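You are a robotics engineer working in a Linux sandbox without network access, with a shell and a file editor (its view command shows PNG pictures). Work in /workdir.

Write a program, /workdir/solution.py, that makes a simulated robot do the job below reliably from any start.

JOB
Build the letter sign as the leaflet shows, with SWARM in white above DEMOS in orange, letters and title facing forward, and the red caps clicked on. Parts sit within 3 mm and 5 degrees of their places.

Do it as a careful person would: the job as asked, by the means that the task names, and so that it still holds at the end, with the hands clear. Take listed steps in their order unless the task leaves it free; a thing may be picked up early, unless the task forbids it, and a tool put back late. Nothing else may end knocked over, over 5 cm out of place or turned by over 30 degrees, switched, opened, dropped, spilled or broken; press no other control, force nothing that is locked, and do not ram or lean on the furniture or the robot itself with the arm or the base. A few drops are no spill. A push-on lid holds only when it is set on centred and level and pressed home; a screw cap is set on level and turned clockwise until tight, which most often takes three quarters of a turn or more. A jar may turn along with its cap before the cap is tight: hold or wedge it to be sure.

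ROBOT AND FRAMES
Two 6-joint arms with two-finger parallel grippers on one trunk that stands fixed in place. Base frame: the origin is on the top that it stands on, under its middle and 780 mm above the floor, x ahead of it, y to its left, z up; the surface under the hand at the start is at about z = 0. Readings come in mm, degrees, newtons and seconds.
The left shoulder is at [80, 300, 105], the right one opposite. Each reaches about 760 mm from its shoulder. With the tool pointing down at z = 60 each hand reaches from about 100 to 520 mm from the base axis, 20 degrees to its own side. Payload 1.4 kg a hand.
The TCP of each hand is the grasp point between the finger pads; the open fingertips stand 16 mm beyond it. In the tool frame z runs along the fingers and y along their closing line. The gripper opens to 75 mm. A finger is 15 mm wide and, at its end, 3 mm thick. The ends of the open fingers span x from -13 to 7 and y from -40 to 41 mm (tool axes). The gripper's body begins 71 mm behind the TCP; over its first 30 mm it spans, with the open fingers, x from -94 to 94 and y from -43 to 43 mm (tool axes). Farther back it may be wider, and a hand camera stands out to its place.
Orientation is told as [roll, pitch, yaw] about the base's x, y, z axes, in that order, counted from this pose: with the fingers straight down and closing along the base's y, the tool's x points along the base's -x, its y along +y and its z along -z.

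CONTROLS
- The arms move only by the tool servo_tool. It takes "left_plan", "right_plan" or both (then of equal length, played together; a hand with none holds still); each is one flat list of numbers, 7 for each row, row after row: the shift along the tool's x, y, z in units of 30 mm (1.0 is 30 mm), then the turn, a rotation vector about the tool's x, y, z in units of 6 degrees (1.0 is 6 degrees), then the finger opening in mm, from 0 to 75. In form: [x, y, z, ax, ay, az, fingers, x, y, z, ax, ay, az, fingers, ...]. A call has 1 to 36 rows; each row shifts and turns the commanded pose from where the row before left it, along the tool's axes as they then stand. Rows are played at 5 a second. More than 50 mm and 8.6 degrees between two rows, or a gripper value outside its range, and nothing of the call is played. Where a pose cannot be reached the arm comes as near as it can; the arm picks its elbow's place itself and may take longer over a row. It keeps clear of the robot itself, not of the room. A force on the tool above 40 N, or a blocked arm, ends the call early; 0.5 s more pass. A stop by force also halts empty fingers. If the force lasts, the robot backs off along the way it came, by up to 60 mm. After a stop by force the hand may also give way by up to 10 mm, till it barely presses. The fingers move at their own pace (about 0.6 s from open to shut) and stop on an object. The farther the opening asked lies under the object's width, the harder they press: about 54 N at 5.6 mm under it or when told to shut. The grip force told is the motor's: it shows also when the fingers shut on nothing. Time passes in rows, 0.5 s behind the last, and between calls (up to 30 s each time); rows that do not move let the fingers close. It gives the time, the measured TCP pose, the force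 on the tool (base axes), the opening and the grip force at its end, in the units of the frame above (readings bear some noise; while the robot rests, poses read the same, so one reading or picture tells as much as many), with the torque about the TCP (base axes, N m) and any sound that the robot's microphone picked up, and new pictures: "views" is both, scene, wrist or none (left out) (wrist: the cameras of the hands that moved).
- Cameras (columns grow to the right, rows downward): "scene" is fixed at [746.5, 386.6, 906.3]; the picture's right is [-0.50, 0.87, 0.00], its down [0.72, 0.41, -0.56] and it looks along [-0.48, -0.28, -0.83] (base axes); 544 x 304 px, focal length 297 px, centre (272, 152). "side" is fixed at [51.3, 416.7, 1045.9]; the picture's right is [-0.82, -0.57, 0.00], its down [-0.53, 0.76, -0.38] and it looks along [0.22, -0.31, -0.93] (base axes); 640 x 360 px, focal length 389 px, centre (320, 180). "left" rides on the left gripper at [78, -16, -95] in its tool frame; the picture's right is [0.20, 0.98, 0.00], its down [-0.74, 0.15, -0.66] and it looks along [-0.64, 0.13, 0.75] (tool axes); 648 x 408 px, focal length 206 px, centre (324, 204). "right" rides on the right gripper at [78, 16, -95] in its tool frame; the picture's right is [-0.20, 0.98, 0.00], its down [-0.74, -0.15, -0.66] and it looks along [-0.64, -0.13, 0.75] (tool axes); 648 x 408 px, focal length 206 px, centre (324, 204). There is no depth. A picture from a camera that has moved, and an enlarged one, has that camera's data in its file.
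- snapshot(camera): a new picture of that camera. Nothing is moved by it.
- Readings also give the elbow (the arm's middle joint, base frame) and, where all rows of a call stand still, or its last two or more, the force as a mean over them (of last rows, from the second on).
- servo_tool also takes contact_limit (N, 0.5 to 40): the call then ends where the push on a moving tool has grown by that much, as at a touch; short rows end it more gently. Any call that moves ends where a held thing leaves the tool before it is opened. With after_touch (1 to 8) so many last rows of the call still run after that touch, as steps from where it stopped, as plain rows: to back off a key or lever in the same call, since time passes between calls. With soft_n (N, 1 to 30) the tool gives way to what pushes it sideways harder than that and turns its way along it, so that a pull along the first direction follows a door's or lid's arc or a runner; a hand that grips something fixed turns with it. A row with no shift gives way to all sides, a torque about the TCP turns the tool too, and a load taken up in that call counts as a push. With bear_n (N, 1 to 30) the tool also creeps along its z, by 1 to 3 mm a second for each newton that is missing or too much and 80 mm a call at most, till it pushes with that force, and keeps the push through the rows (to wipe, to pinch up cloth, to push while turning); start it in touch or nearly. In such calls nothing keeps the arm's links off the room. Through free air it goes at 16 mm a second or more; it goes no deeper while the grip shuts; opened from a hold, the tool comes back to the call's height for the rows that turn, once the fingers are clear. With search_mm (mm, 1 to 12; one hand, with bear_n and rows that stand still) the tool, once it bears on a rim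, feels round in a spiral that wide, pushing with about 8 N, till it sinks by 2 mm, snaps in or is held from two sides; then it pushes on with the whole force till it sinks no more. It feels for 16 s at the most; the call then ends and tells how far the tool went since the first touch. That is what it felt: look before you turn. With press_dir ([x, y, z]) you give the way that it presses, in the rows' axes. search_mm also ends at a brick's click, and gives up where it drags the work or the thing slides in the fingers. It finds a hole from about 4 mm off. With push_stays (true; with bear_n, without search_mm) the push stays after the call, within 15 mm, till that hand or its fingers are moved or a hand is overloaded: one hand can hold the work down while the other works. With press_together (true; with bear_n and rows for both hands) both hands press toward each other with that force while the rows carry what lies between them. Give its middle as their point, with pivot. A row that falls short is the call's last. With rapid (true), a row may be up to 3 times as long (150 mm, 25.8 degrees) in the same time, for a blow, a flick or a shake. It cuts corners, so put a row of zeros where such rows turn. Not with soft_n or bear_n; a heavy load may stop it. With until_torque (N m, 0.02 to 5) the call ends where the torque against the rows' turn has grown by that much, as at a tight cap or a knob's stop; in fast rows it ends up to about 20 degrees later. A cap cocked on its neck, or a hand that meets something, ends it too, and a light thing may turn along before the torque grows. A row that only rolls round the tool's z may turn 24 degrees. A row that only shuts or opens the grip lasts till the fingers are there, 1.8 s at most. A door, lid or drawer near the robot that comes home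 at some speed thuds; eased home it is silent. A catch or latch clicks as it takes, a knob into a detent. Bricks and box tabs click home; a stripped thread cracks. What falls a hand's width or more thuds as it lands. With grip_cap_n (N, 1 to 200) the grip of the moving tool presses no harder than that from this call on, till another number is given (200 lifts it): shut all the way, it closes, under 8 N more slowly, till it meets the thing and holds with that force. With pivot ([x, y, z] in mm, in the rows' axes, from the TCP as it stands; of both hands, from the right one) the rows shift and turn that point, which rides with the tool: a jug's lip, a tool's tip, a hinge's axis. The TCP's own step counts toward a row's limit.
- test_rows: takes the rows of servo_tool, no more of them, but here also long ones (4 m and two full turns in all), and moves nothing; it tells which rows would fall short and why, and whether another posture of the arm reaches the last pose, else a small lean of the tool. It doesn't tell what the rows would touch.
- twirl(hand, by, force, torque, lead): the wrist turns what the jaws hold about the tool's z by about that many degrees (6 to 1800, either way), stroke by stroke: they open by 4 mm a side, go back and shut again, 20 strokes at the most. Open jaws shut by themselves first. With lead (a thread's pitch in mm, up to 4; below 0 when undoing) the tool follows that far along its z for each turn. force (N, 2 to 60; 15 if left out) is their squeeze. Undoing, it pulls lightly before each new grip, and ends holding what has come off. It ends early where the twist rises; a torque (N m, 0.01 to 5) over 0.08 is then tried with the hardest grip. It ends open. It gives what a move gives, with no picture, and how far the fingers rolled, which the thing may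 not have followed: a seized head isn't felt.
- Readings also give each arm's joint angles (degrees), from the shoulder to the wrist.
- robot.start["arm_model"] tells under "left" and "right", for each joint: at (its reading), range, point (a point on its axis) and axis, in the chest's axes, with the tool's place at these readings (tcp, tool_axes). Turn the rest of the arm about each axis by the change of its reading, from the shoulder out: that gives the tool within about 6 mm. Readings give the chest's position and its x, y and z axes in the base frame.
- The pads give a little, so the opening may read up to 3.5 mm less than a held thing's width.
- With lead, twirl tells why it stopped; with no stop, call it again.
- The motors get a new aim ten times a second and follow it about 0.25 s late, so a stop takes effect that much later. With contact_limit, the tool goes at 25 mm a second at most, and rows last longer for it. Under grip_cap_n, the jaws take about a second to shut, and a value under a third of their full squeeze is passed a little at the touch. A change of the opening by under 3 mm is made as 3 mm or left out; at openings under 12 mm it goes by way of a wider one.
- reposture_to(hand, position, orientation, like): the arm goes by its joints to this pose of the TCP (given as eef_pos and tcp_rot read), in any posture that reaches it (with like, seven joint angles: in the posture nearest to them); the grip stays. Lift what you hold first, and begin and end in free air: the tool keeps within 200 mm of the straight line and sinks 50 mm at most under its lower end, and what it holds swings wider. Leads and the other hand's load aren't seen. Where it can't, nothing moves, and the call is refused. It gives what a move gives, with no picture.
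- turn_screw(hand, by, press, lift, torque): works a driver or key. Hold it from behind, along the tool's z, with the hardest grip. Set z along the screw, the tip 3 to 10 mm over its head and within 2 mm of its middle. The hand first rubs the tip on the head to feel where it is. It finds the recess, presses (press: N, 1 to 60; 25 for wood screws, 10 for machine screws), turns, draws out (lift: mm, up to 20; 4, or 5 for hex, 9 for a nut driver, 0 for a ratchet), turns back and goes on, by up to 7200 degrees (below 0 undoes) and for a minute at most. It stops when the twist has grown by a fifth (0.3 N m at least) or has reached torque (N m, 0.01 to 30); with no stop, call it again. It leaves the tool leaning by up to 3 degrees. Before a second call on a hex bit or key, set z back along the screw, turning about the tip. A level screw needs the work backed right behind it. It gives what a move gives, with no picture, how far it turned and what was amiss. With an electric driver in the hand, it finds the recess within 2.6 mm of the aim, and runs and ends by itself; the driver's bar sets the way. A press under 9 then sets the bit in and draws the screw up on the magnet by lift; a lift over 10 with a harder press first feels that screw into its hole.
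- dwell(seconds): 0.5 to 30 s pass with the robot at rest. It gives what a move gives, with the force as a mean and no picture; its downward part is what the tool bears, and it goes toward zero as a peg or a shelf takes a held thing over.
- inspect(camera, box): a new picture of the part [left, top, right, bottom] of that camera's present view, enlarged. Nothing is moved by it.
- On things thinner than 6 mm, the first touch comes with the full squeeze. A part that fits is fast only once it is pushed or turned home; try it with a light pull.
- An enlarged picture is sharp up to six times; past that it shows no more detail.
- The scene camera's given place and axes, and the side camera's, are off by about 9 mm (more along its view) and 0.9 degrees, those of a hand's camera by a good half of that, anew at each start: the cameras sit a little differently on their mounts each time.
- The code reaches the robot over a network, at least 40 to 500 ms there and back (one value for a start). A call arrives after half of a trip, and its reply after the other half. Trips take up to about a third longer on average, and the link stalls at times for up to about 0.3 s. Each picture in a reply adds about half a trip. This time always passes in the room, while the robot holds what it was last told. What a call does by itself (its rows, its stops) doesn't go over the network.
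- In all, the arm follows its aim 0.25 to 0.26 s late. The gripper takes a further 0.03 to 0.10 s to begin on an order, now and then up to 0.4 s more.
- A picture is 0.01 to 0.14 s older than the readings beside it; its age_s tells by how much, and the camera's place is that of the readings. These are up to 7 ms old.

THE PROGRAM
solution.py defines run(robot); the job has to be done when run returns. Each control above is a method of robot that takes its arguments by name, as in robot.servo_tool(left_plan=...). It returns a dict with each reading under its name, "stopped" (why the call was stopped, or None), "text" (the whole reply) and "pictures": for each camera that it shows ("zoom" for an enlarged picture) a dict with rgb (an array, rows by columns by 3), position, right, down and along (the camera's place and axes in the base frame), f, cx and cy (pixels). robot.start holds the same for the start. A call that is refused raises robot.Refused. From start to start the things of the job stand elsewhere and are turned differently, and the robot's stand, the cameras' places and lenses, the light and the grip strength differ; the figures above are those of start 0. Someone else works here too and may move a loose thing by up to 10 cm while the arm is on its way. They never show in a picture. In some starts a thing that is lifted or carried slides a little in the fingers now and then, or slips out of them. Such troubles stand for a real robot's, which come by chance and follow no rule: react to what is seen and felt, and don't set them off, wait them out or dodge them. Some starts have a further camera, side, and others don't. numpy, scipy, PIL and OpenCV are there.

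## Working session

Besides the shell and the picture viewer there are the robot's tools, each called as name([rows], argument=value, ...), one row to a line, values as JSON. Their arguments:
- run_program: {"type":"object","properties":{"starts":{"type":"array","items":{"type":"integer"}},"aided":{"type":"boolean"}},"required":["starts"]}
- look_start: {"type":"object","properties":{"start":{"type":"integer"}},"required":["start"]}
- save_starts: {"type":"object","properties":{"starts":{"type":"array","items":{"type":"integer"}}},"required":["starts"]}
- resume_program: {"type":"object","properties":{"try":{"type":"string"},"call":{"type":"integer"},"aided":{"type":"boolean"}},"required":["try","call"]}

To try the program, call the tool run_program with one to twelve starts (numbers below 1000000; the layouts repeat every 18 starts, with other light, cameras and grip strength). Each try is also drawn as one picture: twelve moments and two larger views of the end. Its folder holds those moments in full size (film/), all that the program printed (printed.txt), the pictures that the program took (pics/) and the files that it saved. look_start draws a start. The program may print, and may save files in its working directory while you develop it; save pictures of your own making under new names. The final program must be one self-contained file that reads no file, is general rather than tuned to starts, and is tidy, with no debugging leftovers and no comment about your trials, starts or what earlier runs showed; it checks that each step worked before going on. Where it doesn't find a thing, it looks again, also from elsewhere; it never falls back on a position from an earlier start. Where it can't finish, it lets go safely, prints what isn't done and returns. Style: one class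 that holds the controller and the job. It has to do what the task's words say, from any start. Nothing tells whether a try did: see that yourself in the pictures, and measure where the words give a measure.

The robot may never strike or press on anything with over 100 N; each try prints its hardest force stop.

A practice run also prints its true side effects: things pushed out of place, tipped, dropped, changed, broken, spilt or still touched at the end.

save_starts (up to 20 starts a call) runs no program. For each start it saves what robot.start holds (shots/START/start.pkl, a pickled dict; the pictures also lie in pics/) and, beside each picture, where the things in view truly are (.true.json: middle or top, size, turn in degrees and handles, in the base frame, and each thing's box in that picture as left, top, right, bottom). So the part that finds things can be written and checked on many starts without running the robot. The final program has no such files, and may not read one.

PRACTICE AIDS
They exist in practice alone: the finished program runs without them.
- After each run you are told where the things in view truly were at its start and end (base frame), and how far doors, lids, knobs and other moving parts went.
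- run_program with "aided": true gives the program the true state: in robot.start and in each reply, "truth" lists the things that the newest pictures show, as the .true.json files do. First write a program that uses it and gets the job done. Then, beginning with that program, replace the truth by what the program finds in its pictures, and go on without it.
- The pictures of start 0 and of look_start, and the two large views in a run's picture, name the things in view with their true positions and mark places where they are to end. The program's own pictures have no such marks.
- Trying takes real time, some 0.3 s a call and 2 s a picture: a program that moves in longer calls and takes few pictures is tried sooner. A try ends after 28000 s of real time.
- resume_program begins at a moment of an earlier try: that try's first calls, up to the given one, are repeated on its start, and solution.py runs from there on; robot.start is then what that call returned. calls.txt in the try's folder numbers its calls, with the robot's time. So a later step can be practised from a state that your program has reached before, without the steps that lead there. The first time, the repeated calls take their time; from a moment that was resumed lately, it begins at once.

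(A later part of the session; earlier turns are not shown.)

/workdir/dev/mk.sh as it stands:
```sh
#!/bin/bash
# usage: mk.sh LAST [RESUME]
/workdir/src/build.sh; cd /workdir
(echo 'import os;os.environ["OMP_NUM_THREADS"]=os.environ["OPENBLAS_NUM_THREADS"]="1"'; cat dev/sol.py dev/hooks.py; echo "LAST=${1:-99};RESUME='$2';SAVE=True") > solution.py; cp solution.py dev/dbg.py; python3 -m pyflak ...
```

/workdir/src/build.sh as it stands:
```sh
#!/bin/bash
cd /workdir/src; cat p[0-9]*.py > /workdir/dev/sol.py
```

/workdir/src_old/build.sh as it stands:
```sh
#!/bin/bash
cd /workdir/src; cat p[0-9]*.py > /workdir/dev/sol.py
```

```bash
cd /workdir/src; cat p6*.py
```

```text
    # ------------------------------------------------------------ finding the parts

    def ground(self, places):
        """The height of the board or the table at these places."""
        if self.board is None:
            return np.full(np.shape(places)[:-1], BOARD_TOP)
        local = carry(inverse(self.pose(self.board)), np.asarray(places)[..., :2] @ np.eye(2, 3))
        return BOARD_TOP * (abs(local[..., :2]) < BOARD.shape.size[:2] / 2).all(-1)

    def on_edge(self, kind, pose):
        """Whether a part may lean on the board's edge: it reaches over the board, but its middle hardly does."""
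        corners = carry(pose, kind.shape.corners + 3 * np.sign(kind.shape.corners - kind.shape.middle))
        support = carry(pose, kind.shape.middle)[:2] + circle(max(8, kind.shape.radius / 4))
        return kind not in (RAIL, BOARD) and self.ground(corners).max() > self.ground(support).min()

    def resting_doubt(self, kind, pose, across):
        reach = kind.shape.radius
        height, tilt = (3, 250 / reach) if self.on_edge(kind, pose) else (0.7, 40 / reach)
        return spread(pose, across, height, tilt, across * 60 / max(reach, 25))

    def sliding_doubt(self, part, across):
        reach = max(part.kind.shape.radius, 25)
        return spread(self.pose(part), across, 0.2, 10 / reach, across * 60 / reach)

    def lay_down(self, part, pose, across):
        """Takes a part as lying loose here: exactly flat if it nearly is, away from the board's edge."""
        kind, doubt = part.kind, self.resting_doubt(part.kind, pose, across)
        middle = carry(pose, kind.shape.middle)
        for rest in kind.rests[:3]:
            level = pose @ inverse(rest)
            if tilt_of(level) < 3 and level[2, 3] < BOARD_TOP + 5 and not self.on_edge(kind, pose):
                pose = shift(*middle[:2], 0 if kind is BOARD else self.ground(middle)) @ turn(2, yaw_of(level)) @ rest
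                doubt = spread(pose, across, 0.1, 4 / kind.shape.radius, across * 60 / max(kind.shape.radius, 25))
                break
        self.settle(part, None, pose, doubt)

    def crowded(self, points, margin=0):
        """Which points lie in a known part's box."""
        return np.any([(abs(carry(inverse(pose), points) - shape.middle) < shape.size / 2 + margin).all(-1)
                       for shape, pose in self.bodies([self.board])] + [np.zeros(points.shape[:-1], bool)], 0)

    def candidates(self, kind, tiles, rests, count):
        """The likeliest poses of a kind of part, from a coarse search. tiles: (place, its views)."""
        step = min(15, np.degrees(6 / np.linalg.norm(kind.shape.size[:2] / 2)))
        poses = np.concatenate([turn(2, np.arange(0, 360 / (1 if i else len(kind.alike)), step)) @ rest
                                for i, rest in enumerate(kind.rests[:rests])])
        found, kept = [], []
        for place, views in tiles:
            there = shift(*place, 0 if kind is BOARD else self.ground(place)) @ poses
            scores = sum(worth * votes(view, kind, there) for view, worth in views)
            scores /= sum(worth for _, worth in views) + 0.3
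            found += [(scores[i].max(), shift(*TILE_PLACES[scores[i].argmax()]) @ there[i])
                      for i in np.argsort(-scores.max(1))[:3]]
        for _, pose in sorted(found, key=lambda entry: -entry[0]):
            marks = carry(pose @ np.array(kind.alike), kind.shape.middle + np.diag(kind.shape.size) / 2)
            if (all(abs(marks - other).max((1, 2)).min() > 12 for other, _ in kept)
                    and self.crowded(carry(pose, kind.shape.core[:50])).mean() < 0.15):
                kept.append((marks[0], pose))
            if len(kept) == count:
                break
        return [pose for _, pose in kept]

    def seek(self, views, wanted, places, rests, least):
        """Finds what it can of the wanted parts, which are of one colour, in the tiles at these places."""
        big, others, tiles = wanted[0].shape.radius > 100, self.bodies([self.board]), []
        probes = places[:, None] @ np.eye(2, 3) + lattice([-10, 0, 10], [-10, 0, 10], [12, 20, 36])
        coloured = mean_map(views, probes, wanted[0].colour) * ~self.crowded(probes, 3)
        for place in places[(coloured.max(1) > 0.5) | (wanted[0] is BOARD)]:
            tiles.append((place, best_views(views, np.r_[place, 25] + lattice(*[[-20, 20]] * 3), 7 if big else 4)))
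        tiles = [tile for tile in tiles if tile[1]]
        finds = [self.appraise(views, kind, pose, others)
                 for kind in {kind.name: kind for kind in wanted}.values()
                 for pose in self.candidates(kind, tiles, rests, 3 + 2 * wanted.count(kind) + 2 * rests)]
        wanted, found = list(wanted), []
        for find in sorted(finds, key=lambda find: -find.score):
            free = find.kind is BOARD or self.crowded(carry(find.pose, find.kind.shape.core[:50])).mean() < 0.1
            if find.score > least and find.kind in wanted and free:
                wanted.remove(find.kind)
                found.append(self.add_frame(None, find.pose, 0, kind=find.kind, sure=False))
                self.parts.append(found[-1])
                self.lay_down(found[-1], find.pose, 2)
        return found

    def appraise(self, views, kind, pose, others):
        chosen = [view for view, _ in best_views(views, carry(pose, kind.shape.core[:30]), 5, others)]
        return judge(chosen, kind, pose, self.resting_doubt(kind, pose, 3), others)

    def identify(self, part, views, least):
        """Settles which of the parts that look alike this is and which way round it lies, or drops it."""
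        others, pose = self.bodies([part, self.board]), self.pose(part)
        views = [view for view, _ in best_views(views, carry(pose, part.kind.shape.core[:30]), 6, others)]
        kinds = [kind for kind in LETTERS if kind.colour == part.kind.colour] if part.kind in LETTERS else [part.kind]
        poses = pose @ part.kind.twins
        if part.kind is CAP:
            poses = self.cap_poses(pose)
        best = max((judge(views, kind, twin, self.resting_doubt(kind, twin, 1.5), others)
                    for kind in kinds for twin in poses if kind is CAP or twin[2, 2] > -0.7), key=lambda find: find.merit)
        if best.score < least:
            self.lose(part)
        else:
            part.kind, part.sure = best.kind, True
            self.lay_down(part, best.pose, 1)

    def cap_poses(self, pose):
        """All the ways that a cap can rest at about this place."""
        middle = carry(pose, CAP.shape.middle)
        there = shift(*middle[:2], self.ground(middle))
        return [pose, there, there @ CAP.rests[2], *(there @ turn(2, np.arange(0, 360, 30)) @ CAP.rests[1])]

    def missing(self, colour):
        wanted = [kind for kind in KIT if kind.colour == colour]
        for part in self.parts:
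            if part.kind in wanted:
                wanted.remove(part.kind)
        return wanted

    def tiles(self, margin, step=TILE):
        """Places on the board and up to this margin beside it or in front of it."""
        places = lattice(np.arange(110, 560, step), np.arange(-700, 900, step))
        across, back, _ = carry(inverse(self.site), places @ np.eye(2, 3)).T
        length, depth, _ = BOARD.shape.size / 2
        return places[(abs(across) < length + margin) & (back < depth) & (back > -depth - 4 * margin)]

    def survey(self):
        """Looks the table over, calibrates the arms and finds the parts."""
        views = []
        for arm in self.arms:
            self.rejoin(arm, arm.joints - [0, 22, 0, 0, 0, 0])
        for arm, inward in zip(self.arms, (-1, 1)):
            for joints in ([12, -8, 0, -14, 15, 0], [35, 0, -8, -12, 0, -40]):
                self.travel(arm, np.array(joints) * [inward, 1, 1, 1, inward, inward])
                views.append(self.look(arm))
        grid = ground_grid(10) + [0, 0, 15]
        self.site[1, 3] = np.average(grid[..., 1], weights=mean_map(views, grid, "blue") ** 2 + 1e-6)
        self.half_width = 590
        points = np.pad(self.tiles(25, 50), ((0, 0), (0, 1)), constant_values=25) + [25, 0, 0]
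        for arm in self.arms[::-1]:
            views += self.tour([arm], points, None, 7, 0.25)
            own = [view for view in views if view.arm is arm]
            arm.lens.mount, arm.gains = find_mount(own), white_balance(own)
            for view in own:
                view.mount, view.image = arm.lens.mount, view.image * arm.gains
                mask_hand(view)
        self.find_large_parts(views)
        self.find_small_parts(views)
        self.floor = 0
        self.confirm([part for part in self.parts if not part.sure])

    def find_large_parts(self, views):
        self.align_views(views)
        places = lattice(np.arange(120, 510, TILE), np.arange(-450, 660, TILE))
        rails = self.seek(views, [RAIL] * 2, places, 1, 0.2)
        if not rails:
            raise RuntimeError("the rails are not in sight")
        doubt = self.doubt.copy()
        self.calibrate(views, 1)
        self.doubt = doubt
        for view in views:
            self.revisit(view)
        middle = np.mean([self.pose(rail)[:2, 3] for rail in rails], 0)
        self.board, = self.seek(views, [BOARD], places[(abs(places - middle + [85, 0]) < [50, 80]).all(1)], 1, 0.1)
        self.seats[0].part, = self.seek(views, [BASE], places[(abs(places - middle + [140, 0]) < [150, 170]).all(1)], 1, 0.1)
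        self.refine(views, 1)
        for part in (*rails, self.seats[0].part):
            self.identify(part, views, 0.1)
        self.refine(views, 1)
        self.board.sure, pose = True, self.pose(self.board)
        self.site = pose @ HALF_TURNS[int(pose[0, 1] < 0)]

    def find_small_parts(self, views):
        for rests, least, margin in ((1, 0.42, 0), (1, 0.32, 25), (3, 0.25, 25)):
            for colour in ("orange", "red", "white", "grey"):
                if self.missing(colour):
                    self.seek(views, self.missing(colour), self.tiles(margin), rests, least)
        self.calibrate(views, 1)

    def refine(self, views, rounds):
        self.calibrate(views, rounds)
        for view in views:
            self.study(view, self.parts)

    def confirm(self, parts):
        """Takes enlarged pictures of these parts, and identifies them."""
        poses = np.array([self.pose(part) for part in parts])
        middles = np.array([carry(pose, part.kind.shape.middle) for part, pose in zip(parts, poses)])
        faces = np.array([pose[:3, part.kind.face] for part, pose in zip(parts, poses)])
        close_ups = {part: [] for part in parts}
        for view in self.tour(self.arms, middles, faces, len(parts) + 2, 0.75):
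            self.study(view, self.parts)
            for part, gain in zip(parts, view.gains):
                if gain > 0.04 and len(close_ups[part]) < 3:
                    close_ups[part].append(self.look(view.arm, carry(self.pose(part), part.kind.shape.corners)))
                    self.study(close_ups[part][-1], self.parts)
        for part in parts:
            self.identify(part, close_ups[part], 0.3)

    def search(self, kind, near=None):
        """Looks for a missing part, first round the place where it was lost, then all over the table."""
        views, count_before = [], self.missing(kind.colour).count(kind)
        for reach, count, margin in ((140, 4, 60), (280, 5, 60), (None, 12, 25), (None, 12, 80))[2 * (near is None):]:
            places = self.tiles(margin)
            if reach:
                places = places[np.linalg.norm(places - near[:2], axis=1) < reach]
            if not len(places):
                continue
            points = np.pad(places[::len(places) // 100 + 1], ((0, 0), (0, 1)), constant_values=25)
            for view in self.tour(self.arms, points, None, count, 0.25):
                self.study(view, self.parts)
                views.append(view)
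            for rests, least in ((1, 0.4), (5, 0.25)):
                found = self.seek(views, self.missing(kind.colour), places, rests, least)
                if found:
                    lost = list(self.lost)
                    self.confirm(found)
                    self.lost = lost
                if self.missing(kind.colour).count(kind) < count_before:
                    return
        raise RuntimeError(f"no {kind.name} is in sight")

    def loose(self, kind=None):
        return [part for part in self.parts if part.parent is None and (part.kind is kind if kind else part.kind not in (BOARD, BASE))]

    def lose(self, part):
        self.lost.append((part.kind, self.pose(part)[:3, 3]))
        self.parts.remove(part)

    # ------------------------------------------------------------ looking

    def look(self, arm, points=None):
        """A view from a hand's camera; with points, an enlarged one that holds them."""
        self.note(self.reply)
        whole = np.array(arm.lens.mask.shape[::-1])
        corner, size = 0 * whole, whole
        if points is not None:
            local = carry(inverse(self.pose(arm.tool) @ arm.lens.mount), points)
            spots = pixels(arm.lens, local)
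            share = max((np.ptp(spots, axis=0) / whole).max() * 1.25, arm.lens.focus / local[:, 2].mean() / 3.2)
            size = whole * np.clip(share, 0.2, 1)
            corner = ((spots.min(0) + spots.max(0) - size) / 2).clip(0, whole - size)
        picture = self.robot.inspect(camera=arm.side, box=[int(edge) for edge in (*corner, *corner + size)])["pictures"]["zoom"]
        view = open_view(picture, arm=arm, joints=arm.joints, mount=arm.lens.mount, opening=self.reply[arm.side + "_opening"])
        view.image *= arm.gains
        mask_hand(view)
        self.revisit(view)
        return view

    def tour(self, arms, points, faces, count, fade):
        """Yields views that show these points well and from ever new sides. fade: how far one view meets a point's need."""
        need, each = np.ones((len(points), 6)), np.arange(len(points))
        cameras = {arm: self.tools_at(arm, arm.vantages) @ arm.lens.mount for arm in arms}
        worths = {arm: view_worth(arm.lens, cameras[arm], points, faces) for arm in arms}
        for _ in range(count):
            self.note(self.reply)
            offers = []
            for arm, (worth, sides) in worths.items():
                ease = np.exp(-abs(arm.vantages - arm.joints).max(1) / 300) * (1 if arm is self.busy else 0.6)
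                for _ in range(4):
                    best = np.argsort(-(worth * need[each, sides]).sum(1) * ease)[:40]
                    hands = carry(self.tools_at(arm, arm.vantages[best]), skin_at(WIDE_OPEN))
                    worth[best] *= clearances(hands, self.obstacles(arm)).min(1)[:, None] > 25
                    rays = unit(cameras[arm][best, None, :3, 3] - points)[:, :, None] * np.arange(40, 130, 20)[:, None]
                    open_lines = clearances((points[:, None] + rays).reshape(-1, 5, 3), self.part_boxes()).min(1, initial=FAR) > 3
                    worth[best] *= open_lines.reshape(len(best), -1)
                    gains = worth[best] * need[each, sides[best]]
                    offers += [(gain.sum() * ease[i], arm, i, gain) for i, gain in zip(best, gains)]
            _, arm, chosen, gains = max(offers, key=lambda offer: offer[0])
            if gains.max() < 0.08:
                return
            worth, sides = (table[chosen, :, None] for table in worths[arm])
            need *= (1 - fade * worth) * (1 - 0.75 * worth * np.cos((np.arange(6) - sides) * np.pi / 3).clip(0) ** 2)
            worth[:] = 0
            arm.opening = WIDE_OPEN
            self.travel(arm, arm.vantages[chosen])
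            view = self.look(arm)
            view.gains = gains
            yield view
```

```bash
cd /workdir/src; cat p7*.py p8*.py
```

```text
    # ------------------------------------------------------------ room to move in

    def tools_at(self, arm, joints):
        """Where the tool truly is at these readings."""
        pose = self.pose(arm.links[0].parent)
        for i, (link, before, axis) in enumerate(zip(arm.links, (np.eye(4), *LINKS), JOINT_AXES)):
            pose = pose @ before @ turn(axis, joints[..., i]) @ link.error
        return pose @ (arm.flange.step @ arm.flange.error @ arm.tool.error)

    def joints_for(self, arm, tools, rounds=4):
        """The readings at which the tool truly has these poses; NaN where they are out of reach."""
        joints = backward(arm.side, tools)
        for _ in range(rounds):
            joints = backward(arm.side, forward(arm.side, joints) @ inverse(self.tools_at(arm, joints)) @ tools)
        return joints

    def part_boxes(self, without=()):
        return [(pose @ place, half) for shape, pose in self.bodies([self.board, *without]) for place, half in shape.boxes]

    def obstacles(self, arm, without=(), ground=True):
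        """The boxes that a hand keeps clear of. The other arm counts as parked."""
        behind = self.site @ shift(0, BOARD.shape.size[1] / 2 + 10) @ turn(0, 60)
        boxes = [(behind @ shift(0, 250, -100), (900, 250, 100)), (shift(0, 0, 500), (68, 48, 500))]
        for sign, side in zip((1, -1), SIDES):
            boxes += [(self.site @ shift(sign * (self.half_width + 100)), (100, 900, 900)),
                      (shift(*SHOULDER[side][:2]), (70, 105, 14)), (shift(*SHOULDER[side][:2]), (45, 45, 150))]
        other = self.arms[arm is self.arms[0]]
        frames = joint_frames(other.side, parked(other.side))
        boxes += [(frames[-1] @ shift(0, 0, -110), (95, 62, 127)), (frames[2] @ shift(122, 0, 30), (160, 45, 65))]
        if ground:
            boxes += [(shift(z=-100), (2000, 2000, 100 + self.floor)), (self.site @ shift(z=3), BOARD.shape.size / 2)]
        return boxes + self.part_boxes([arm.holds, *without, *self.ignored])

    def cloud(self, arm):
        """Points on a hand and on what it holds, in the tool's frame."""
        if not arm.holds:
            return skin_at(arm.opening)
        points = arm.holds.kind.shape.points
        return np.vstack([skin_at(arm.width), carry(arm.holds.step @ arm.holds.error, points[::len(points) // 160 + 1])])

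    def way_out(self, arm, tool, away, least=0):
        """How far the hand has to go from this pose, in this direction, to be in the clear."""
        distances = np.arange(least, least + 100, 4.0)
        tools = np.array([shift(*away * distance) @ tool for distance in distances])
        room = clearances(carry(tools, self.cloud(arm)), self.obstacles(arm)).min(1).clip(None, 13)
        reached = np.minimum.accumulate(joint_room(self.joints_for(arm, tools))) > 1.5
        return distances[np.argmax(np.where(reached, room, -np.inf))]

    # ------------------------------------------------------------ moving

    def play(self, arm, way):
        """Commands these postures, one a row."""
        rows, aim = [], forward(arm.side, arm.command)
        way = np.clip(way, LOWEST + 0.3, HIGHEST - 0.3)
        for pose in forward(arm.side, way):
            for step in between(aim, pose, int(row_share(aim, pose, 48, 8.3)) + 1):
                twist, aim = to_twist(inverse(aim) @ step), step
                rows.append([*twist[:3] / 30, *twist[3:] / DEGREE / 6, arm.opening])
        arm.command = way[-1]
        for first in range(0, len(rows), 36):
            self.note(self.robot.servo_tool(**{arm.side + "_plan": np.ravel(rows[first:first + 36]).tolist()}))
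            stopped = self.reply["stopped"]
            if stopped:
                self.rejoin(arm, arm.joints)
            if arm.holds and self.reply[arm.side + "_opening"] < arm.width - 6:
                part, arm.holds = arm.holds, None
                self.lose(part)
                raise RuntimeError(f"the {part.kind.name} slipped out of the fingers")
            if stopped:
                raise RuntimeError(stopped)

    def rejoin(self, arm, joints):
        """Goes to a posture by its absolute pose, after which the command is known exactly."""
        tool = forward(arm.side, joints)
        self.note(self.robot.reposture_to(
            hand=arm.side, position=tool[:3, 3].tolist(), like=list(self.reply[arm.side + "_joint angles"]),
            orientation=Rotation.from_matrix((tool @ DOWN)[:3, :3]).as_euler("xyz", degrees=True).tolist()))
        arm.command = joints

    def yielding(self, arm, newtons, point=(0, 0, 0)):
        """How far the joints give way to an upward force at a point of the tool."""
        force = self.pose(arm.tool)[2, :3] * newtons
        return tool_jacobian(arm.side, arm.joints).T @ np.r_[force, np.cross(point, force)] / STIFFNESS

    def sag(self, arm):
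        """How much the command has to be ahead for the weight of a held part."""
        if not arm.holds:
            return np.zeros(6)
        return self.yielding(arm, arm.holds.kind.weight, carry(arm.holds.step @ arm.holds.error, arm.holds.kind.shape.middle))

    def follow(self, arm, way, directions):
        """Goes along these postures, with each joint's command ahead by its dead band."""
        self.play(arm, way + self.sag(arm) + arm.bias + directions * dead_band(way[-1]))
        surplus = (way[-1] - arm.joints) * (abs(np.atleast_2d(directions)[-1]) > 0.9)
        if abs(surplus).max() < 1:
            arm.bias = (arm.bias + 0.12 * surplus).clip(-0.4, 0.4)

    def glide(self, arm, tool, step=7):
        """Goes straight to a pose."""
        start = self.pose(arm.tool)
        way = self.joints_for(arm, between(start, tool, int(row_share(start, tool, step, step / 4)) + 1))
        if not joint_room(way).min() > 0:
            raise RuntimeError("the pose is out of reach")
        move = way[-1] - arm.joints
        self.follow(arm, way[[*range(len(way)), -1]], np.sign(move) * ramp(abs(move), 0.02, 0.12))

    def arch(self, arm, goal):
        """A way to a posture that keeps clear of everything, and high where it can."""
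        ends, cloud, boxes = np.array([arm.joints, goal]), self.cloud(arm), self.obstacles(arm)
        share = np.linspace(0, 1, 50)[:, None]
        blend = np.hstack([(1 - share) ** 3, 3 * share * (1 - share) ** 2, 3 * share ** 2 * (1 - share), share ** 3])
        lifts = sorted(itertools.product((0, 10, 22, 40), repeat=2), key=sum)
        best, least = None, np.inf
        for i, lift in enumerate(lifts + lifts[4:] * 4):
            bends = ends - np.outer(lift, [0, 1, 0, 0, 0, 0]) + (i >= len(lifts)) * CHANCE.normal(size=(2, 6)) * [8, 5, 12, 12, 10, 30]
            way = blend @ np.array([ends[0], *bends.clip(LOWEST + 2, HIGHEST - 2), ends[1]])
            clouds = carry(self.tools_at(arm, way), cloud)
            gone = np.r_[0, np.cumsum(np.linalg.norm(np.diff(clouds, axis=0), axis=2).max(1))]
            lack = 0
            for room, wanted, weight in ((clearances(clouds, boxes).min(1), 24, 1), (clouds[..., 2].min(1), 70, 0.1)):
                asked = np.minimum(room[0] + 0.2 * gone, room[-1] + 0.2 * (gone[-1] - gone)).clip(None, wanted + 2) - 2
                lack += weight * (asked - room).max().clip(0)
            if lack < least:
                best, least = way, lack
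            if lack <= i / 20:
                break
        if least > 16:
            raise RuntimeError("no clear way was found")
        return best

    def travel(self, arm, goal):
        """Goes to a posture through free air. The other arm is parked first."""
        self.note(self.reply)
        if arm is not self.busy:
            self.travel(self.busy, parked(self.busy.side))
            self.busy = arm
        way = self.arch(arm, goal)
        tools = forward(arm.side, way)
        speed = (30, 7) if arm.holds else (42, 7.8)
        rows = np.r_[0, np.cumsum([row_share(*pair, *speed) + 1e-6 for pair in zip(tools, tools[1:])])]
        steps = np.cumsum([0.3, 0.7, *[1] * max(0, int(rows[-1]) - 1), 0.7, 0.3, 0])
        way = np.array([np.interp(steps / steps[-1] * rows[-1], rows, angles) for angles in way.T]).T
        directions = np.tanh(np.diff(way[:-1], axis=0, prepend=[arm.joints]) / 0.05)
        self.follow(arm, way, directions[[*range(len(directions)), -1]])
        arm.links_at = read_joints(self.reply, arm.side) - PLAY * directions[-1]
        self.note(self.reply)
        shortfall = row_share(forward(arm.side, arm.joints), tools[-1], 8, 2.5)
        if shortfall > 1:
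            self.rejoin(arm, arm.joints)
        if shortfall > 2:
            raise RuntimeError("the arm fell short of its goal")

    def set_fingers(self, arm, opening):
        """Opens or shuts the fingers with the arm slack, and tells their opening."""
        self.play(arm, [arm.joints + self.sag(arm) + arm.bias])
        arm.opening = min(opening, WIDE_OPEN)
        self.play(arm, [arm.command] * 2)
        return self.reply[arm.side + "_opening"]

    def withdraw(self, arm, least=0):
        """Lifts what the hand holds, or draws the empty fingers back."""
        tool = self.pose(arm.tool)
        away = UP if arm.holds else -tool[:3, 2]
        distance = self.way_out(arm, tool, away, least)
        if distance:
            self.glide(arm, shift(*away * distance) @ tool, 10)

    # ------------------------------------------------------------ choosing grasps

    def goal(self, seat):
        """A seat's pose in the room. A rail on the risers follows their pins."""
        pose = (self.pose(seat.on.part) if seat.on.part else self.goal(seat.on)) @ seat.pose
        if seat.pins and all(pin.part for pin in seat.pins):
            left, right = (carry(inverse(pose) @ self.pose(pin.part), [0, 0, 95]) for pin in seat.pins)
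            pose = pose @ shift(*(left + right)[:2] / 2) @ turn(2, (right - left)[1] / (2 * PIN_X) / DEGREE)
        return pose

    def grasp_costs(self, arm, part, poses, grasps, seat=None):
        """The cost of each grasp on a part at each of these poses; infinite where the hand can't be there."""
        tools = poses[:, None] @ grasps.poses
        lean = 180 - tilt_of(tools)
        steepest = 62 if seat is None else 19 if seat.kind is CAP else 32
        costs = np.where(lean < steepest, grasps.costs + 3 * (lean / steepest) ** 2, np.inf)
        at = np.nonzero(lean < steepest)
        room = joint_room(self.joints_for(arm, tools[at], 1))
        for above in (shift(z=seat.depth + 14 if seat else 20) @ tools[at], tools[at] @ shift(z=-30)):
            room = np.minimum(room, joint_room(self.joints_for(arm, above, 1)))
        costs[at] += np.where(room > 2.5, 3 * ramp(room, 12, 2.5) ** 2, np.inf)
        boxes, left = self.obstacles(arm, [part]), np.argwhere(np.isfinite(costs))
        for first in range(0, len(left), 2000):
            at = tuple(left[first:first + 2000].T)
            skins = skin_at(grasps.widths[at[1]] + 2 * (RELEASE_GAP if seat else FINGER_GAP))
            gaps = clearances(carry(tools[at], skins), boxes)
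            costs[at] += np.where(gaps.min(1) > 1, 4 * (ramp(gaps, 9, 1) ** 2).sum(1), np.inf)
        for culprit, tool in self.mishaps:
            if culprit is arm:
                costs += 4 * (np.linalg.norm(tools[..., :3, 3] - tool[:3, 3], axis=-1) < 40) * ramp(
                    (tools[..., :3, :3] * tool[:3, :3]).sum((-1, -2)), 2.6, 3)
        return costs

    def free_spots(self, part):
        """Open, level places to put a part down: some that both arms reach, and some for each arm alone."""
        spots = self.tiles(30, 15) @ np.eye(2, 3)
        spots[:, 2] = self.ground(spots)
        rim = spots[:, None] + circle(min(2 * part.kind.shape.radius, 110) + 12) @ np.eye(2, 3)
        spots = spots[np.ptp(self.ground(rim), axis=1) == 0]
        discs = spots[:, None] + np.vstack([circle(size)[::2] for size in (30, 70, 120, 170)]) @ np.eye(2, 3) + 10 * UP
        gaps = clearances(discs.reshape(-1, 1, 3), self.obstacles(self.busy, [part], False)).min(1).reshape(len(spots), -1)
        merit = gaps.clip(0).mean(1) - 100 * (gaps[:, :24].min(1) < 5)
        reach = np.array([np.linalg.norm((spots - SHOULDER[side])[:, :2], axis=1) for side in SIDES])
        chosen = []
        for strain in [(reach.max(0) - 380).clip(0)] * 4 + list((abs(reach - 330) - 50).clip(0)):
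            chosen.append(spots[np.argmax(merit - strain / 8)])
            merit -= 100 * (np.linalg.norm(spots - chosen[-1], axis=1) < 50)
        return chosen

    def stages(self, part):
        """Poses in which a part can be put down on the way, and slightly tilted ones from which it drops into these."""
        kind, upright = part.kind, tilt_of(self.pose(part)) < 30
        rests = [kind.rests[0]]
        if not upright:
            rests.append(max(kind.rests, key=lambda rest: rest[2, :3] @ self.pose(part)[2, :3]))
        if rests[-1][2, 2] < -0.5:
            rests.append(kind.rests[1])
        level = np.array([shift(*spot) @ yaw @ rest for spot in self.free_spots(part) for rest in rests
                          for yaw in turn(2, np.arange(0, 360, 15 if upright else 30))])
        points = kind.shape.points[::len(kind.shape.points) // 100 + 1]
        level = level[clearances(carry(level, points), self.obstacles(self.busy, [part], False)).min(1) > 10]
        poses = level @ turn(0, [0] if upright else [0, -12, 12])[:, None]
        lowest = carry(poses, kind.shape.points)[..., 2].min(-1)
        poses[..., 2, 3] += lowest[0] - lowest
        return poses

    def places(self, part, detours):
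        """Where a part may be let go, with the cost still to come from there, and each arm's least cost of each grasp.
        A part whose turn has not come may only be put down."""
        kind, places = part.kind, []
        seat = next(seat for seat in self.seats if seat.kind is kind and not seat.part)
        for (height, tilt, cost), alike in itertools.product(seat.releases, kind.alike):
            local = shift(z=height) @ turn(0, tilt) @ alike
            places.append(Record(seat=seat, local=local, pose=self.goal(seat) @ local, cost=cost))
        poses, ahead = np.array([place.pose for place in places]), np.array([[place.cost] for place in places])
        onward = np.array([(self.grasp_costs(arm, part, poses, kind.grasps, seat) + ahead).min(0) for arm in self.arms])
        roundabout = np.full_like(onward, np.inf)
        if seat is not self.seat:
            places, onward = [], onward.clip(None, 20)
        poses = self.stages(part) if detours else np.zeros(0)
        if poses.size:
            costs = np.array([self.grasp_costs(arm, part, poses.reshape(-1, 4, 4), kind.grasps) for arm in self.arms])
            costs = costs.reshape(2, *poses.shape[:2], -1)
            for _ in range(3):
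                ahead = DETOUR + (costs[:, 0] + onward[:, None]).min((0, 2)) + (np.arange(len(poses)) > 0)[:, None]
                roundabout = (costs + ahead[..., None]).min((1, 2))
                onward = np.minimum(onward, roundabout)
            places += [Record(seat=None, pose=poses[at], rest=poses[0, at[1]], cost=min(cost, 100))
                       for at, cost in np.ndenumerate(ahead)]
        return places, onward if seat is self.seat else roundabout

    def choose_grasp(self, parts):
        """The one of these parts, the arm and the grasp that lead to the part's seat at the least cost."""
        offers = []
        for detours in (False, True):
            for part in parts:
                kind, onward = part.kind, self.places(part, detours)[1]
                for arm, ahead in zip(self.arms, onward):
                    costs = self.grasp_costs(arm, part, self.pose(part) @ kind.alike, kind.grasps) + ahead
                    alike, grasp = np.unravel_index(costs.argmin(), costs.shape)
                    offers.append(Record(cost=costs.min(), part=part, arm=arm, width=kind.grasps.widths[grasp],
                                         pose=kind.alike[alike] @ kind.grasps.poses[grasp]))
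            best = min(offers, key=lambda offer: offer.cost)
            if best.cost < DETOUR + 3:
                break
        return best

    def hindrances(self, parts, cost):
        """The loose parts that make it much harder to bring one of these parts to its seat."""
        spots = np.array([self.goal(self.seat), *map(self.pose, parts)])[:, :3, 3]
        near = [part for part in self.loose() if part not in parts
                and np.linalg.norm(spots - self.pose(part)[:3, 3], axis=1).min() < 110 + part.kind.shape.radius]
        self.ignored, found = near, []
        least = self.choose_grasp(parts).cost
        for part in near if least < cost - DETOUR else ():
            self.ignored = [other for other in near if other is not part]
            if self.choose_grasp(parts).cost > least + 2.5:
                found.append(part)
        self.ignored = []
        return found

    def next_grasp(self):
        """The grasp on a part for the present seat, or on one that has to make way for it."""
        parts = self.loose(self.seat.kind)
        grasp = self.choose_grasp(parts)
        if grasp.cost > 9 and (hindrances := self.hindrances(parts, grasp.cost)):
            clearing = self.choose_grasp(hindrances)
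            grasp = clearing if np.isfinite(clearing.cost) else grasp
        if np.isinf(grasp.cost):
            for part in parts:
                part.sure = False
            raise RuntimeError(f"no grasp on the {self.seat.kind.name} leads to its seat")
        return grasp

    def choose_place(self, arm):
        """Where the hand best lets go of what it holds."""
        grasp = Record(poses=inverse(arm.holds.step @ arm.holds.error)[None], widths=np.array([arm.width]), costs=np.zeros(1))
        offers = [(np.inf, None)]
        for detours in (False, True):
            places = self.places(arm.holds, detours)[0]
            for group in ([place for place in places if place.seat], [place for place in places if not place.seat]):
                if group:
                    costs = self.grasp_costs(arm, arm.holds, np.array([place.pose for place in group]), grasp, group[0].seat)
                    offers += [(cost + place.cost, place) for cost, place in zip(costs[:, 0], group)]
            cost, place = min(offers, key=lambda offer: offer[0])
            if cost < DETOUR + 3:
                break
        if place is None:
            raise RuntimeError(f"there is no place to put the {arm.holds.kind.name}")
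        return place
```

```bash
cd /workdir/src; cat p9*.py; cat ../dev/hooks.py; cat ../dev/ed.py
```

```text
    # ------------------------------------------------------------ the job

    def watch(self, arm, points, restless, wide=False):
        """Looks at these points, and tells how well each part in view is borne out. wide: look all round first."""
        supports = self.study(self.look(arm), self.parts, restless) if wide else {}
        for part, support in self.study(self.look(arm, points), self.parts, restless).items():
            supports[part] = max(support, supports.get(part, 0))
        return supports

    def miss(self, arm, tool, away, points):
        """How far these points of the tool lie beside their line to the given pose."""
        errors = carry(self.pose(arm.tool), points) - carry(tool, points)
        return np.linalg.norm(errors - np.outer(errors @ away, away), axis=1).max()

    def pick(self, grasp):
        arm, part = grasp.arm, grasp.part
        arm.opening = min(grasp.width + 2 * FINGER_GAP, WIDE_OPEN)
        tool = self.pose(part) @ grasp.pose
        self.mishaps.append((arm, tool))
        hover = self.way_out(arm, tool, -tool[:3, 2], 12)
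        self.travel(arm, self.joints_for(arm, tool @ shift(z=-hover)))
        self.doubt[part.slot, part.slot] += self.sliding_doubt(part, 0.7)
        for i, back in enumerate((hover - 5, hover - 8, hover - 9, 0)):
            pose = self.pose(part)
            points = carry(pose, part.kind.shape.corners.clip(-40, 100) if part.kind is not RAIL else RAIL.shape.corners)
            if self.watch(arm, points, [(part, self.sliding_doubt(part, 4))], i == 0).get(part, 0) < 0.35:
                self.mishaps.pop()
                part.sure = False
                raise RuntimeError(f"the {part.kind.name} is not where it was")
            tool = self.pose(part) @ grasp.pose
            if back == 0 or self.miss(arm, tool, tool[:3, 2], [[0, 0, 16]]) < 1.8:
                break
            self.glide(arm, tool @ shift(z=-back))
        self.glide(arm, tool)
        if np.linalg.norm((self.pose(arm.tool) - tool)[:3, 3]) > 2.2:
            self.glide(arm, tool)
        if np.linalg.norm((self.pose(arm.tool) - tool)[:3, 3]) > 3.5:
            part.sure = False
            raise RuntimeError(f"the fingers met something beside the {part.kind.name}")
        if not -4.5 < self.set_fingers(arm, 0) - grasp.width < 3:
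            self.set_fingers(arm, grasp.width + 2 * FINGER_GAP)
            part.sure = False
            raise RuntimeError(f"the {part.kind.name} was not gripped")
        self.mishaps.pop()
        offset = to_twist(inverse(self.pose(arm.tool)) @ tool) * [1, 0, 1, 0, 1, 0]
        pose = self.pose(arm.tool) @ from_twist(offset) @ inverse(grasp.pose)
        self.settle(part, arm.tool, pose, adjoint(grasp.pose) @ doubts([1, 0.3, 0.7], [0.6, 1.5, 0.4]) @ adjoint(grasp.pose).T)
        arm.holds, arm.width = part, grasp.width
        self.withdraw(arm, 8)

    def watch_load(self, arm, points, others=(), wide=False):
        """Like watch; the held part may have slid between the fingers."""
        part = arm.holds
        onto = adjoint(inverse(part.step @ part.error))
        for mm, degrees in ((2, 4), (6, 12)):
            slack = onto @ doubts([mm, 0.2, mm], [0.7, degrees, 0.4]) @ onto.T
            supports = self.watch(arm, points, [(part, slack), *others], wide)
            if supports.get(part, 0) > 0.4:
                break
        return supports

    def tool_for(self, arm, place):
        pose = self.goal(place.seat) @ place.local if place.seat else place.pose
        return pose @ inverse(arm.holds.step @ arm.holds.error)

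    def let_go(self, arm, parent, pose, doubt, gap):
        part = arm.holds
        self.play(arm, [arm.joints + self.sag(arm) + arm.bias])
        arm.holds = None
        self.settle(part, parent, pose, doubt)
        self.set_fingers(arm, arm.width + 2 * gap)
        self.withdraw(arm, 15)

    def put_down(self, arm, place):
        """Puts the held part down on the way to its seat."""
        part, tool = arm.holds, self.tool_for(arm, place)
        self.mishaps.append((arm, tool))
        self.travel(arm, self.joints_for(arm, shift(z=self.way_out(arm, tool, UP, 12)) @ tool))
        self.watch_load(arm, carry(self.pose(part), part.kind.shape.corners), wide=True)
        for height in (4, -1):
            self.glide(arm, shift(z=height) @ self.tool_for(arm, place))
        error = (self.pose(part) - place.pose)[:3, 3]
        if error[2] > 4:
            raise RuntimeError(f"something is under the {part.kind.name}")
        self.mishaps.pop()
        pose = shift(*error[:2]) @ place.rest
        self.let_go(arm, None, pose, self.resting_doubt(part.kind, pose, 2), FINGER_GAP)

    def line_up(self, arm, place, aside):
        """Brings the held part over its seat, just above the rim."""
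        part, seat, base = arm.holds, place.seat, self.seats[0].part
        rim = seat.depth - place.local[2, 3]
        self.doubt[base.slot, base.slot] += doubts([0.6, 0.6, 0.3], [0.1, 0.1, 0.15])
        for i, gap in enumerate((8, 4.5, 3, 5, 3, None)):
            corners = part.kind.shape.corners
            points = np.vstack([carry(self.pose(part), corners), carry(self.goal(seat) @ shift(z=seat.depth), corners[::2] * 1.3)])
            supports = self.watch_load(arm, points, [(base, doubts([3, 3, 1], [0.5, 0.3, 1]))] * (i == 0), i == 0)
            if supports.get(part, 0) < 0.4:
                raise RuntimeError(f"the {part.kind.name} is not seen well in the hand")
            if i == 0 and max(supports.get(other.part, 0) for other in self.seats) < 0.35:
                raise RuntimeError("the sign is not where it was")
            tool, up = shift(*aside) @ self.tool_for(arm, place), self.goal(seat)[:3, 2]
            feet = carry(part.step @ part.error, corners[::2])
            if gap is None or (i > 1 and self.miss(arm, tool, up, feet) < (0.7 if part.kind is CAP else 1)):
                return tool, up, rim
            self.glide(arm, shift(*up * (rim + gap)) @ tool)

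    def height_over(self, arm, tool, up):
        """How far the held part's highest corner is above where it would be with the tool at this pose."""
        feet = carry(arm.holds.step @ arm.holds.error, arm.holds.kind.shape.corners[::2])
        return ((carry(self.pose(arm.tool), feet) - carry(tool, feet)) @ up).max()

    def press_home(self, arm, tool, up):
        """Presses a cap on, harder each time, till it snaps. The command allows for how the joints give way."""
        joints, snapped = self.joints_for(arm, tool), False
        for newtons in (7, 16, 24, 31, 38):
            self.play(arm, np.linspace(arm.command, joints + self.yielding(arm, -newtons), 5)[1:])
            snapped = any(sound in str(self.reply.get("heard")) for sound in ("snap", "click"))
            if snapped or self.height_over(arm, tool, up) > 5 or self.reply[arm.side + "_force"][2] > 30:
                break
        self.play(arm, np.linspace(arm.command, joints, 5)[1:])
        if snapped or self.height_over(arm, tool, up) > 5:
            return snapped
        self.glide(arm, shift(*up * 7) @ self.pose(arm.tool))
        return self.height_over(arm, tool, up) < 2

    def insert(self, arm, place):
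        """Puts the held part into its seat, lets go and checks it."""
        part, seat, tool = arm.holds, place.seat, self.tool_for(arm, place)
        self.mishaps.append((arm, tool))
        up = self.goal(seat)[:3, 2]
        self.travel(arm, self.joints_for(arm, shift(*up * self.way_out(arm, tool, up, seat.depth - place.local[2, 3] + 12)) @ tool))
        for aside in ((0, 0), (0, 0), (1, 0), (-1, 0), (0, 1), (0, -1)):
            tool, up, rim = self.line_up(arm, place, aside)
            for height in ([rim - 9] if rim > 14 else []) + [-1.5]:
                self.glide(arm, shift(*up * height) @ tool, 4)
                entered = self.height_over(arm, tool, up) < max(height, 0) + min(3.5, rim / 2)
                if not entered:
                    break
            if part.kind is CAP:
                entered = self.height_over(arm, tool, up) < rim - 4 and self.press_home(arm, tool, up)
            if entered:
                break
            self.glide(arm, shift(*up * (rim + 14)) @ tool)
        else:
            raise RuntimeError(f"the {seat.name} does not go in")
        self.mishaps.pop()
        self.let_go(arm, seat.on.part, self.goal(seat), doubts([0.5, 0.5, 0.2], [0.3, 15 / part.kind.shape.radius, 30 / part.kind.shape.radius]), RELEASE_GAP)
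        seat.part = part
        self.verify(seat, arm)

    def verify(self, seat, arm):
        """Checks a part in its seat, if need be from other sides too. If it is off, it counts as loose again."""
        part, pose = seat.part, self.pose(seat.part)
        points, views = carry(pose, part.kind.shape.corners), []
        others = self.tour(self.arms, points.mean(0)[None], None, 3, 0.3)
        for arm in itertools.chain([arm], (view.arm for view in others)):
            self.study(self.look(arm), self.parts)
            views.append(self.look(arm, points))
            if self.study(views[-1], self.parts).get(part, 0) > 0.48:
                return
        bodies, reach = self.bodies([part, self.board]), part.kind.shape.radius
        found = max((judge(views, part.kind, shift(z=height) @ pose, doubts(mm, mm * 100 / reach), bodies)
                     for height, mm in ((0, 0.5), (0, 3), (seat.depth / 2, 3), (seat.depth, 3))), key=lambda find: find.merit)
        if found.score > 0.35 and np.linalg.norm(carry(found.pose, part.kind.shape.corners) - points, axis=1).max() < 3:
            return
        seat.part = None
        self.settle(part, None, found.pose, doubts(1, 100 / reach))
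        if found.score <= 0.35:
            self.lose(part)
        raise RuntimeError(f"the {seat.name} does not sit right")

    def advance(self):
        """Takes the next step toward filling the present seat."""
        self.note(self.reply)
        unsure = [part for part in self.loose() if not part.sure]
        if self.busy.holds:
            place = self.choose_place(self.busy)
            (self.insert if place.seat else self.put_down)(self.busy, place)
        elif unsure:
            self.confirm(unsure)
        elif self.lost:
            kind, near = self.lost.pop()
            if kind in self.missing(kind.colour):
                self.search(kind, near)
        elif not self.loose(self.seat.kind):
            self.search(self.seat.kind)
        else:
            self.pick(self.next_grasp())

    def attempt(self, step):
        """Takes a step, and tells whether it worked. After one that did not, the hand first draws back."""
        try:
            if self.troubled:
                self.troubled = False
                self.withdraw(self.busy)
            step()
        except (RuntimeError, ValueError, self.robot.Refused) as error:
            print(f"Trying again: {error}")
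            self.troubled = True
        return not self.troubled

    def fill(self, seat):
        self.seat, self.mishaps, troubles = seat, [], 0
        for _ in range(40):
            troubles += not self.attempt(self.advance)
            if seat.part or troubles > 10:
                break
        return bool(seat.part)

    def rest(self):
        """Puts down what the hand still holds, and parks the arm."""
        self.seat = None
        if self.busy.holds:
            self.put_down(self.busy, self.choose_place(self.busy))
        self.travel(self.busy, parked(self.busy.side))

    def build(self):
        self.survey()
        all(self.fill(seat) for seat in self.seats if not seat.part)
        any(self.attempt(self.rest) for _ in range(4))
        undone = [seat.name for seat in self.seats if not seat.part]
        print("Not done: " + ", ".join(undone) if undone else "The sign is built.")


def run(robot):
    SignBuilder(robot).build()


# ======================= development hooks
import sys, pickle, time, traceback, os
cv2.setNumThreads(1)
np.set_printoptions(precision=2,suppress=True,linewidth=200)
KINDS={k.name:k for k in KIT+[BOARD]}
class _P(pickle.Pickler):
    def persistent_id(self,o):
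        if o is Record: return 'Record'
        if isinstance(o,Record) and hasattr(o,'twins'): return o.name
class _U(pickle.Unpickler):
    def persistent_load(self,k): return Record if k=='Record' else KINDS[k]
def dump_state(B,path,extra=None):
    d={k:v for k,v in vars(B).items() if k not in('robot','reply','survey')}
    _P(open(path,'wb')).dump((d,{k:v for k,v in B.reply.items() if k!='pictures'},extra))
def load_state(path,robot=None):
    d,reply,extra=_U(open(path,'rb')).load();B=SignBuilder.__new__(SignBuilder);vars(B).update(d);B.robot=robot;B.reply=reply;return B,extra
def overlay(B,view,parts=None):
    im=(255*(view.image.clip(0,255)/255.)**.7).astype('u1')
    for part in parts or B.parts:
        s=sight(view,part.kind.shape,B.pose(part),B.bodies([part,B.board]),500)
        if s:
            for p in pixels(view,carry(inverse(view.pose)@B.pose(part),s[1])): cv2.circle(im,(int(p[0]*8),int(p[1]*8)),7,(0,255,0),-1,cv2.LINE_AA,3)
    return im
class Spy:
    def __init__(s,r): s.r=r;s.n=0;s.pics=0;s.start=r.start;s.Refused=r.Refused
    def __getattr__(s,k):
        f=getattr(s.r,k)
        def g(**a):
            s.n+=1;r=f(**a);s.pics+=len(r.get('pictures') or {})
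            if k=='inspect': G.cam=camera_pose(r['pictures']['zoom']);return r
            if r.get('heard'): LOG('  HEARD',r['heard'])
            if r.get('stopped'): LOG('  STOPPED',r['stopped'][:200])
            if r['time']>globals().get('MAXTIME',1700): raise KeyboardInterrupt
            if globals().get('VERBOSE'): LOG('  RAW',[l for l in r['text'].split('\n') if not l.startswith(('right_','chest','left_joint','left_elbow','truth'))])
            if r.get('truth'): TRUTH.update({(t['name'],):t for t in r['truth'] if isinstance(t,dict)})
            return r
        return g
TRUTH={};G=Record(watch=None,B=None,f=None,k=0)
def LOG(*a):
    if G.f: print(f"[{G.B.robot.n} {G.B.reply.get('time',0):.0f}s]",*a,file=G.f,flush=True)
def short(k): return k.name.replace('white ','w').replace('orange ','o')
def where(B,p):
    T=B.pose(p);return f'{short(p.kind)}@{carry(T,p.kind.shape.middle).round().astype(int)} yaw{yaw_of(T):.0f} tilt{tilt_of(T):.0f}'
def hook(name):
    def deco(h):
        f=getattr(SignBuilder,name);setattr(SignBuilder,name,lambda B,*a,**k:h(B,lambda:f(B,*a,**k),*a,**k))
    return deco
@hook('look')
def _(B,f,arm,points=None):
    v=f();v.no=B.robot.pics;m=G.cam[:3,3]-carry(read_tool(B.reply,arm.side),[77.85,16.15 if arm.side=='right' else -16.15,-94.9]);d=np.linalg.norm(m-vars(G).setdefault(arm.side,m))
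    if d>1.3: LOG(f'  CREEP {d:.2f}')
    return v
@hook('study')
def _(B,f,view,parts,restless=()):
    if not restless and not G.watch: return f()
    p=G.watch or restless[0][0];before=inverse(B.pose(view.arm.tool))@B.pose(p);t0=B.pose(view.arm.tool);r=f();after=inverse(B.pose(view.arm.tool))@B.pose(p)
    tw=to_twist(inverse(before)@after);tw[3:]/=DEGREE;tt=to_twist(inverse(t0)@B.pose(view.arm.tool));tt[3:]/=DEGREE
    LOG(f' see#{view.no} f{view.focus:.0f}',short(p.kind),f'{r.get(p,-1):.2f} d',tw.round(1),'tool',tt.round(1),' '.join(f'{short(q.kind)}{100*s:.0f}' for q,s in r.items() if q is not p))
    if SAVE: cv2.imwrite(f'o{view.no:03d}.jpg',overlay(B,view,list(r) or [p])[...,::-1],[1,85])
    return r
@hook('glide')
def _(B,f,arm,tool,step=7):
    a=B.pose(arm.tool);f();b=B.pose(arm.tool);e=to_twist(inverse(tool)@b)
    LOG(' glide',(tool-a)[:3,3].round(1),'err',(b-tool)[:3,3].round(1),(e[3:]/DEGREE).round(1),'q',(arm.joints-B.joints_for(arm,tool)).round(1),'F',B.reply[arm.side+'_force'])
@hook('travel')
def _(B,f,arm,goal):
    f();LOG(' travel',arm.side,np.round(goal).astype(int),B.pose(arm.tool)[:3,3].round().astype(int),'err',(arm.joints-goal).round(1))
@hook('rejoin')
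def _(B,f,arm,j): LOG(' REJOIN',(arm.command-arm.joints).round(1) if arm.command is not None else '');f()
@hook('set_fingers')
def _(B,f,arm,o):
    r=f();LOG(' fingers',o,'->',r,B.reply[arm.side+'_finger_force']);return r
@hook('next_grasp')
def _(B,f):
    g=f();T=B.pose(g.part)@g.pose;LOG('GRASP',B.seat.name,where(B,g.part),g.arm.side,f'cost {g.cost:.1f} w{g.width} lean {180-tilt_of(T):.0f} at',g.pose[:3,3].round());return g
@hook('choose_place')
def _(B,f,arm):
    p=f();LOG('PLACE',p.seat.name if p.seat else 'stage',p.pose[:3,3].round(),f'tilt {tilt_of(p.pose):.0f} lean {180-tilt_of(B.tool_for(arm,p)):.0f}');return p
@hook('search')
def _(B,f,kind,near=None): LOG('SEARCH',kind.name,near);f()
@hook('miss')
def _(B,f,*a):
    r=f();LOG(f' miss {r:.2f}');return r
@hook('height_over')
def _(B,f,*a):
    r=f();LOG(f' height {r:.2f}');return r
@hook('press_home')
def _(B,f,arm,tool,up):
    r=f();LOG(' pressed',r,(B.pose(arm.tool)-tool)[:3,3].round(1));return r
@hook('verify')
def _(B,f,seat,arm):
    p=G.watch=seat.part
    try: f()
    finally:
        G.watch=None;tw=to_twist(inverse(B.goal(seat))@B.pose(p));tw[3:]/=DEGREE;LOG('VERIFY',seat.name,tw.round(1),'ok' if seat.part else 'BAD')
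@hook('identify')
def _(B,f,part,views,least):
    a=where(B,part);J=[];global judge;j=judge
    def judge(*x):
        J.append(j(*x));return J[-1]
    try: f()
    finally: judge=j
    J.sort(key=lambda x:-x.merit)
    LOG('IDENT',a,'->',where(B,part) if part in B.parts else 'DROPPED',[v.no for v in views][:3],' '.join(f'{short(x.kind)} {x.merit:.0f}/{x.score:.2f}' for x in J[:3]))
    if SAVE and len(views)<4 and part in B.parts:
        for v in views: cv2.imwrite(f'o{v.no:03d}.jpg',overlay(B,v,[part])[...,::-1],[1,85])
@hook('find_small_parts')
def _(B,f,views):
    f();LOG('FOUND',len(B.parts),'missing',[k.name for c in COLOURS for k in B.missing(c)],f'cpu {time.process_time():.0f}')
@hook('fill')
def _(B,f,seat):
    i=B.seats.index(seat)
    dump_state(B,f'state{i}.pkl');LOG('SEAT',i,seat.name,f'cpu {time.process_time():.0f}')
    if i>LAST: return False
    return f()
def run(robot):
    spy=Spy(robot);G.f=open('log.txt','w');global print;pr=print
    def print(*a,**k):
        if 'file' in k: return pr(*a,**k)
        if sys.exc_info()[0] not in(None,RuntimeError): LOG(traceback.format_exc())
        LOG('PRINT',*a);G.k+=1
        if G.k<=6 or a[0].__class__ is str and a[0].startswith(('Not','The')): pr(*[str(x).replace('Trying again: ','')[:70] for x in a])
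        if G.k==int(globals().get('MAXFAIL',8)) or os.path.exists('/workdir/dev/STOP'): raise KeyboardInterrupt
    if RESUME:
        B,_=load_state(RESUME,spy);B.survey=lambda:None;G.B=B;B.note(robot.start)
    else: G.B=B=SignBuilder(spy)
    try: B.build()
    except KeyboardInterrupt: LOG('ABORT')
    except Exception: LOG(traceback.format_exc());print(traceback.format_exc()[-100:])
    LOG('END',f'cpu {time.process_time():.0f}')
import os;os.chdir('/workdir/src')
def sub(f,a,b,n=1):
    s=open(f).read();assert a in s,(f,a);open(f,'w').write(s.replace(a,b) if n==0 else s.replace(a,b,n))
def cut(f,a,b,new):
    s=open(f).read();i=s.index(a);j=s.index(b,i) if b else len(s);open(f,'w').write(s[:i]+new+s[j:])
P1,P2,P3,P4,P5,P6,P7,P8,P9=sorted(f for f in os.listdir('.') if f[0]=='p' and f.endswith('.py'));H='/workdir/dev/hooks.py'
```

```bash
cd /workdir/dev; sed -i "s/get('MAXTIME',1700)/get('MAXTIME',1400)/" hooks.py; ./mk.sh 99; free -m
```

```text
               total        used        free      shared  buff/cache   available
Mem:            3987         442        3463          13         325        3544
Swap:              0           0           0
```

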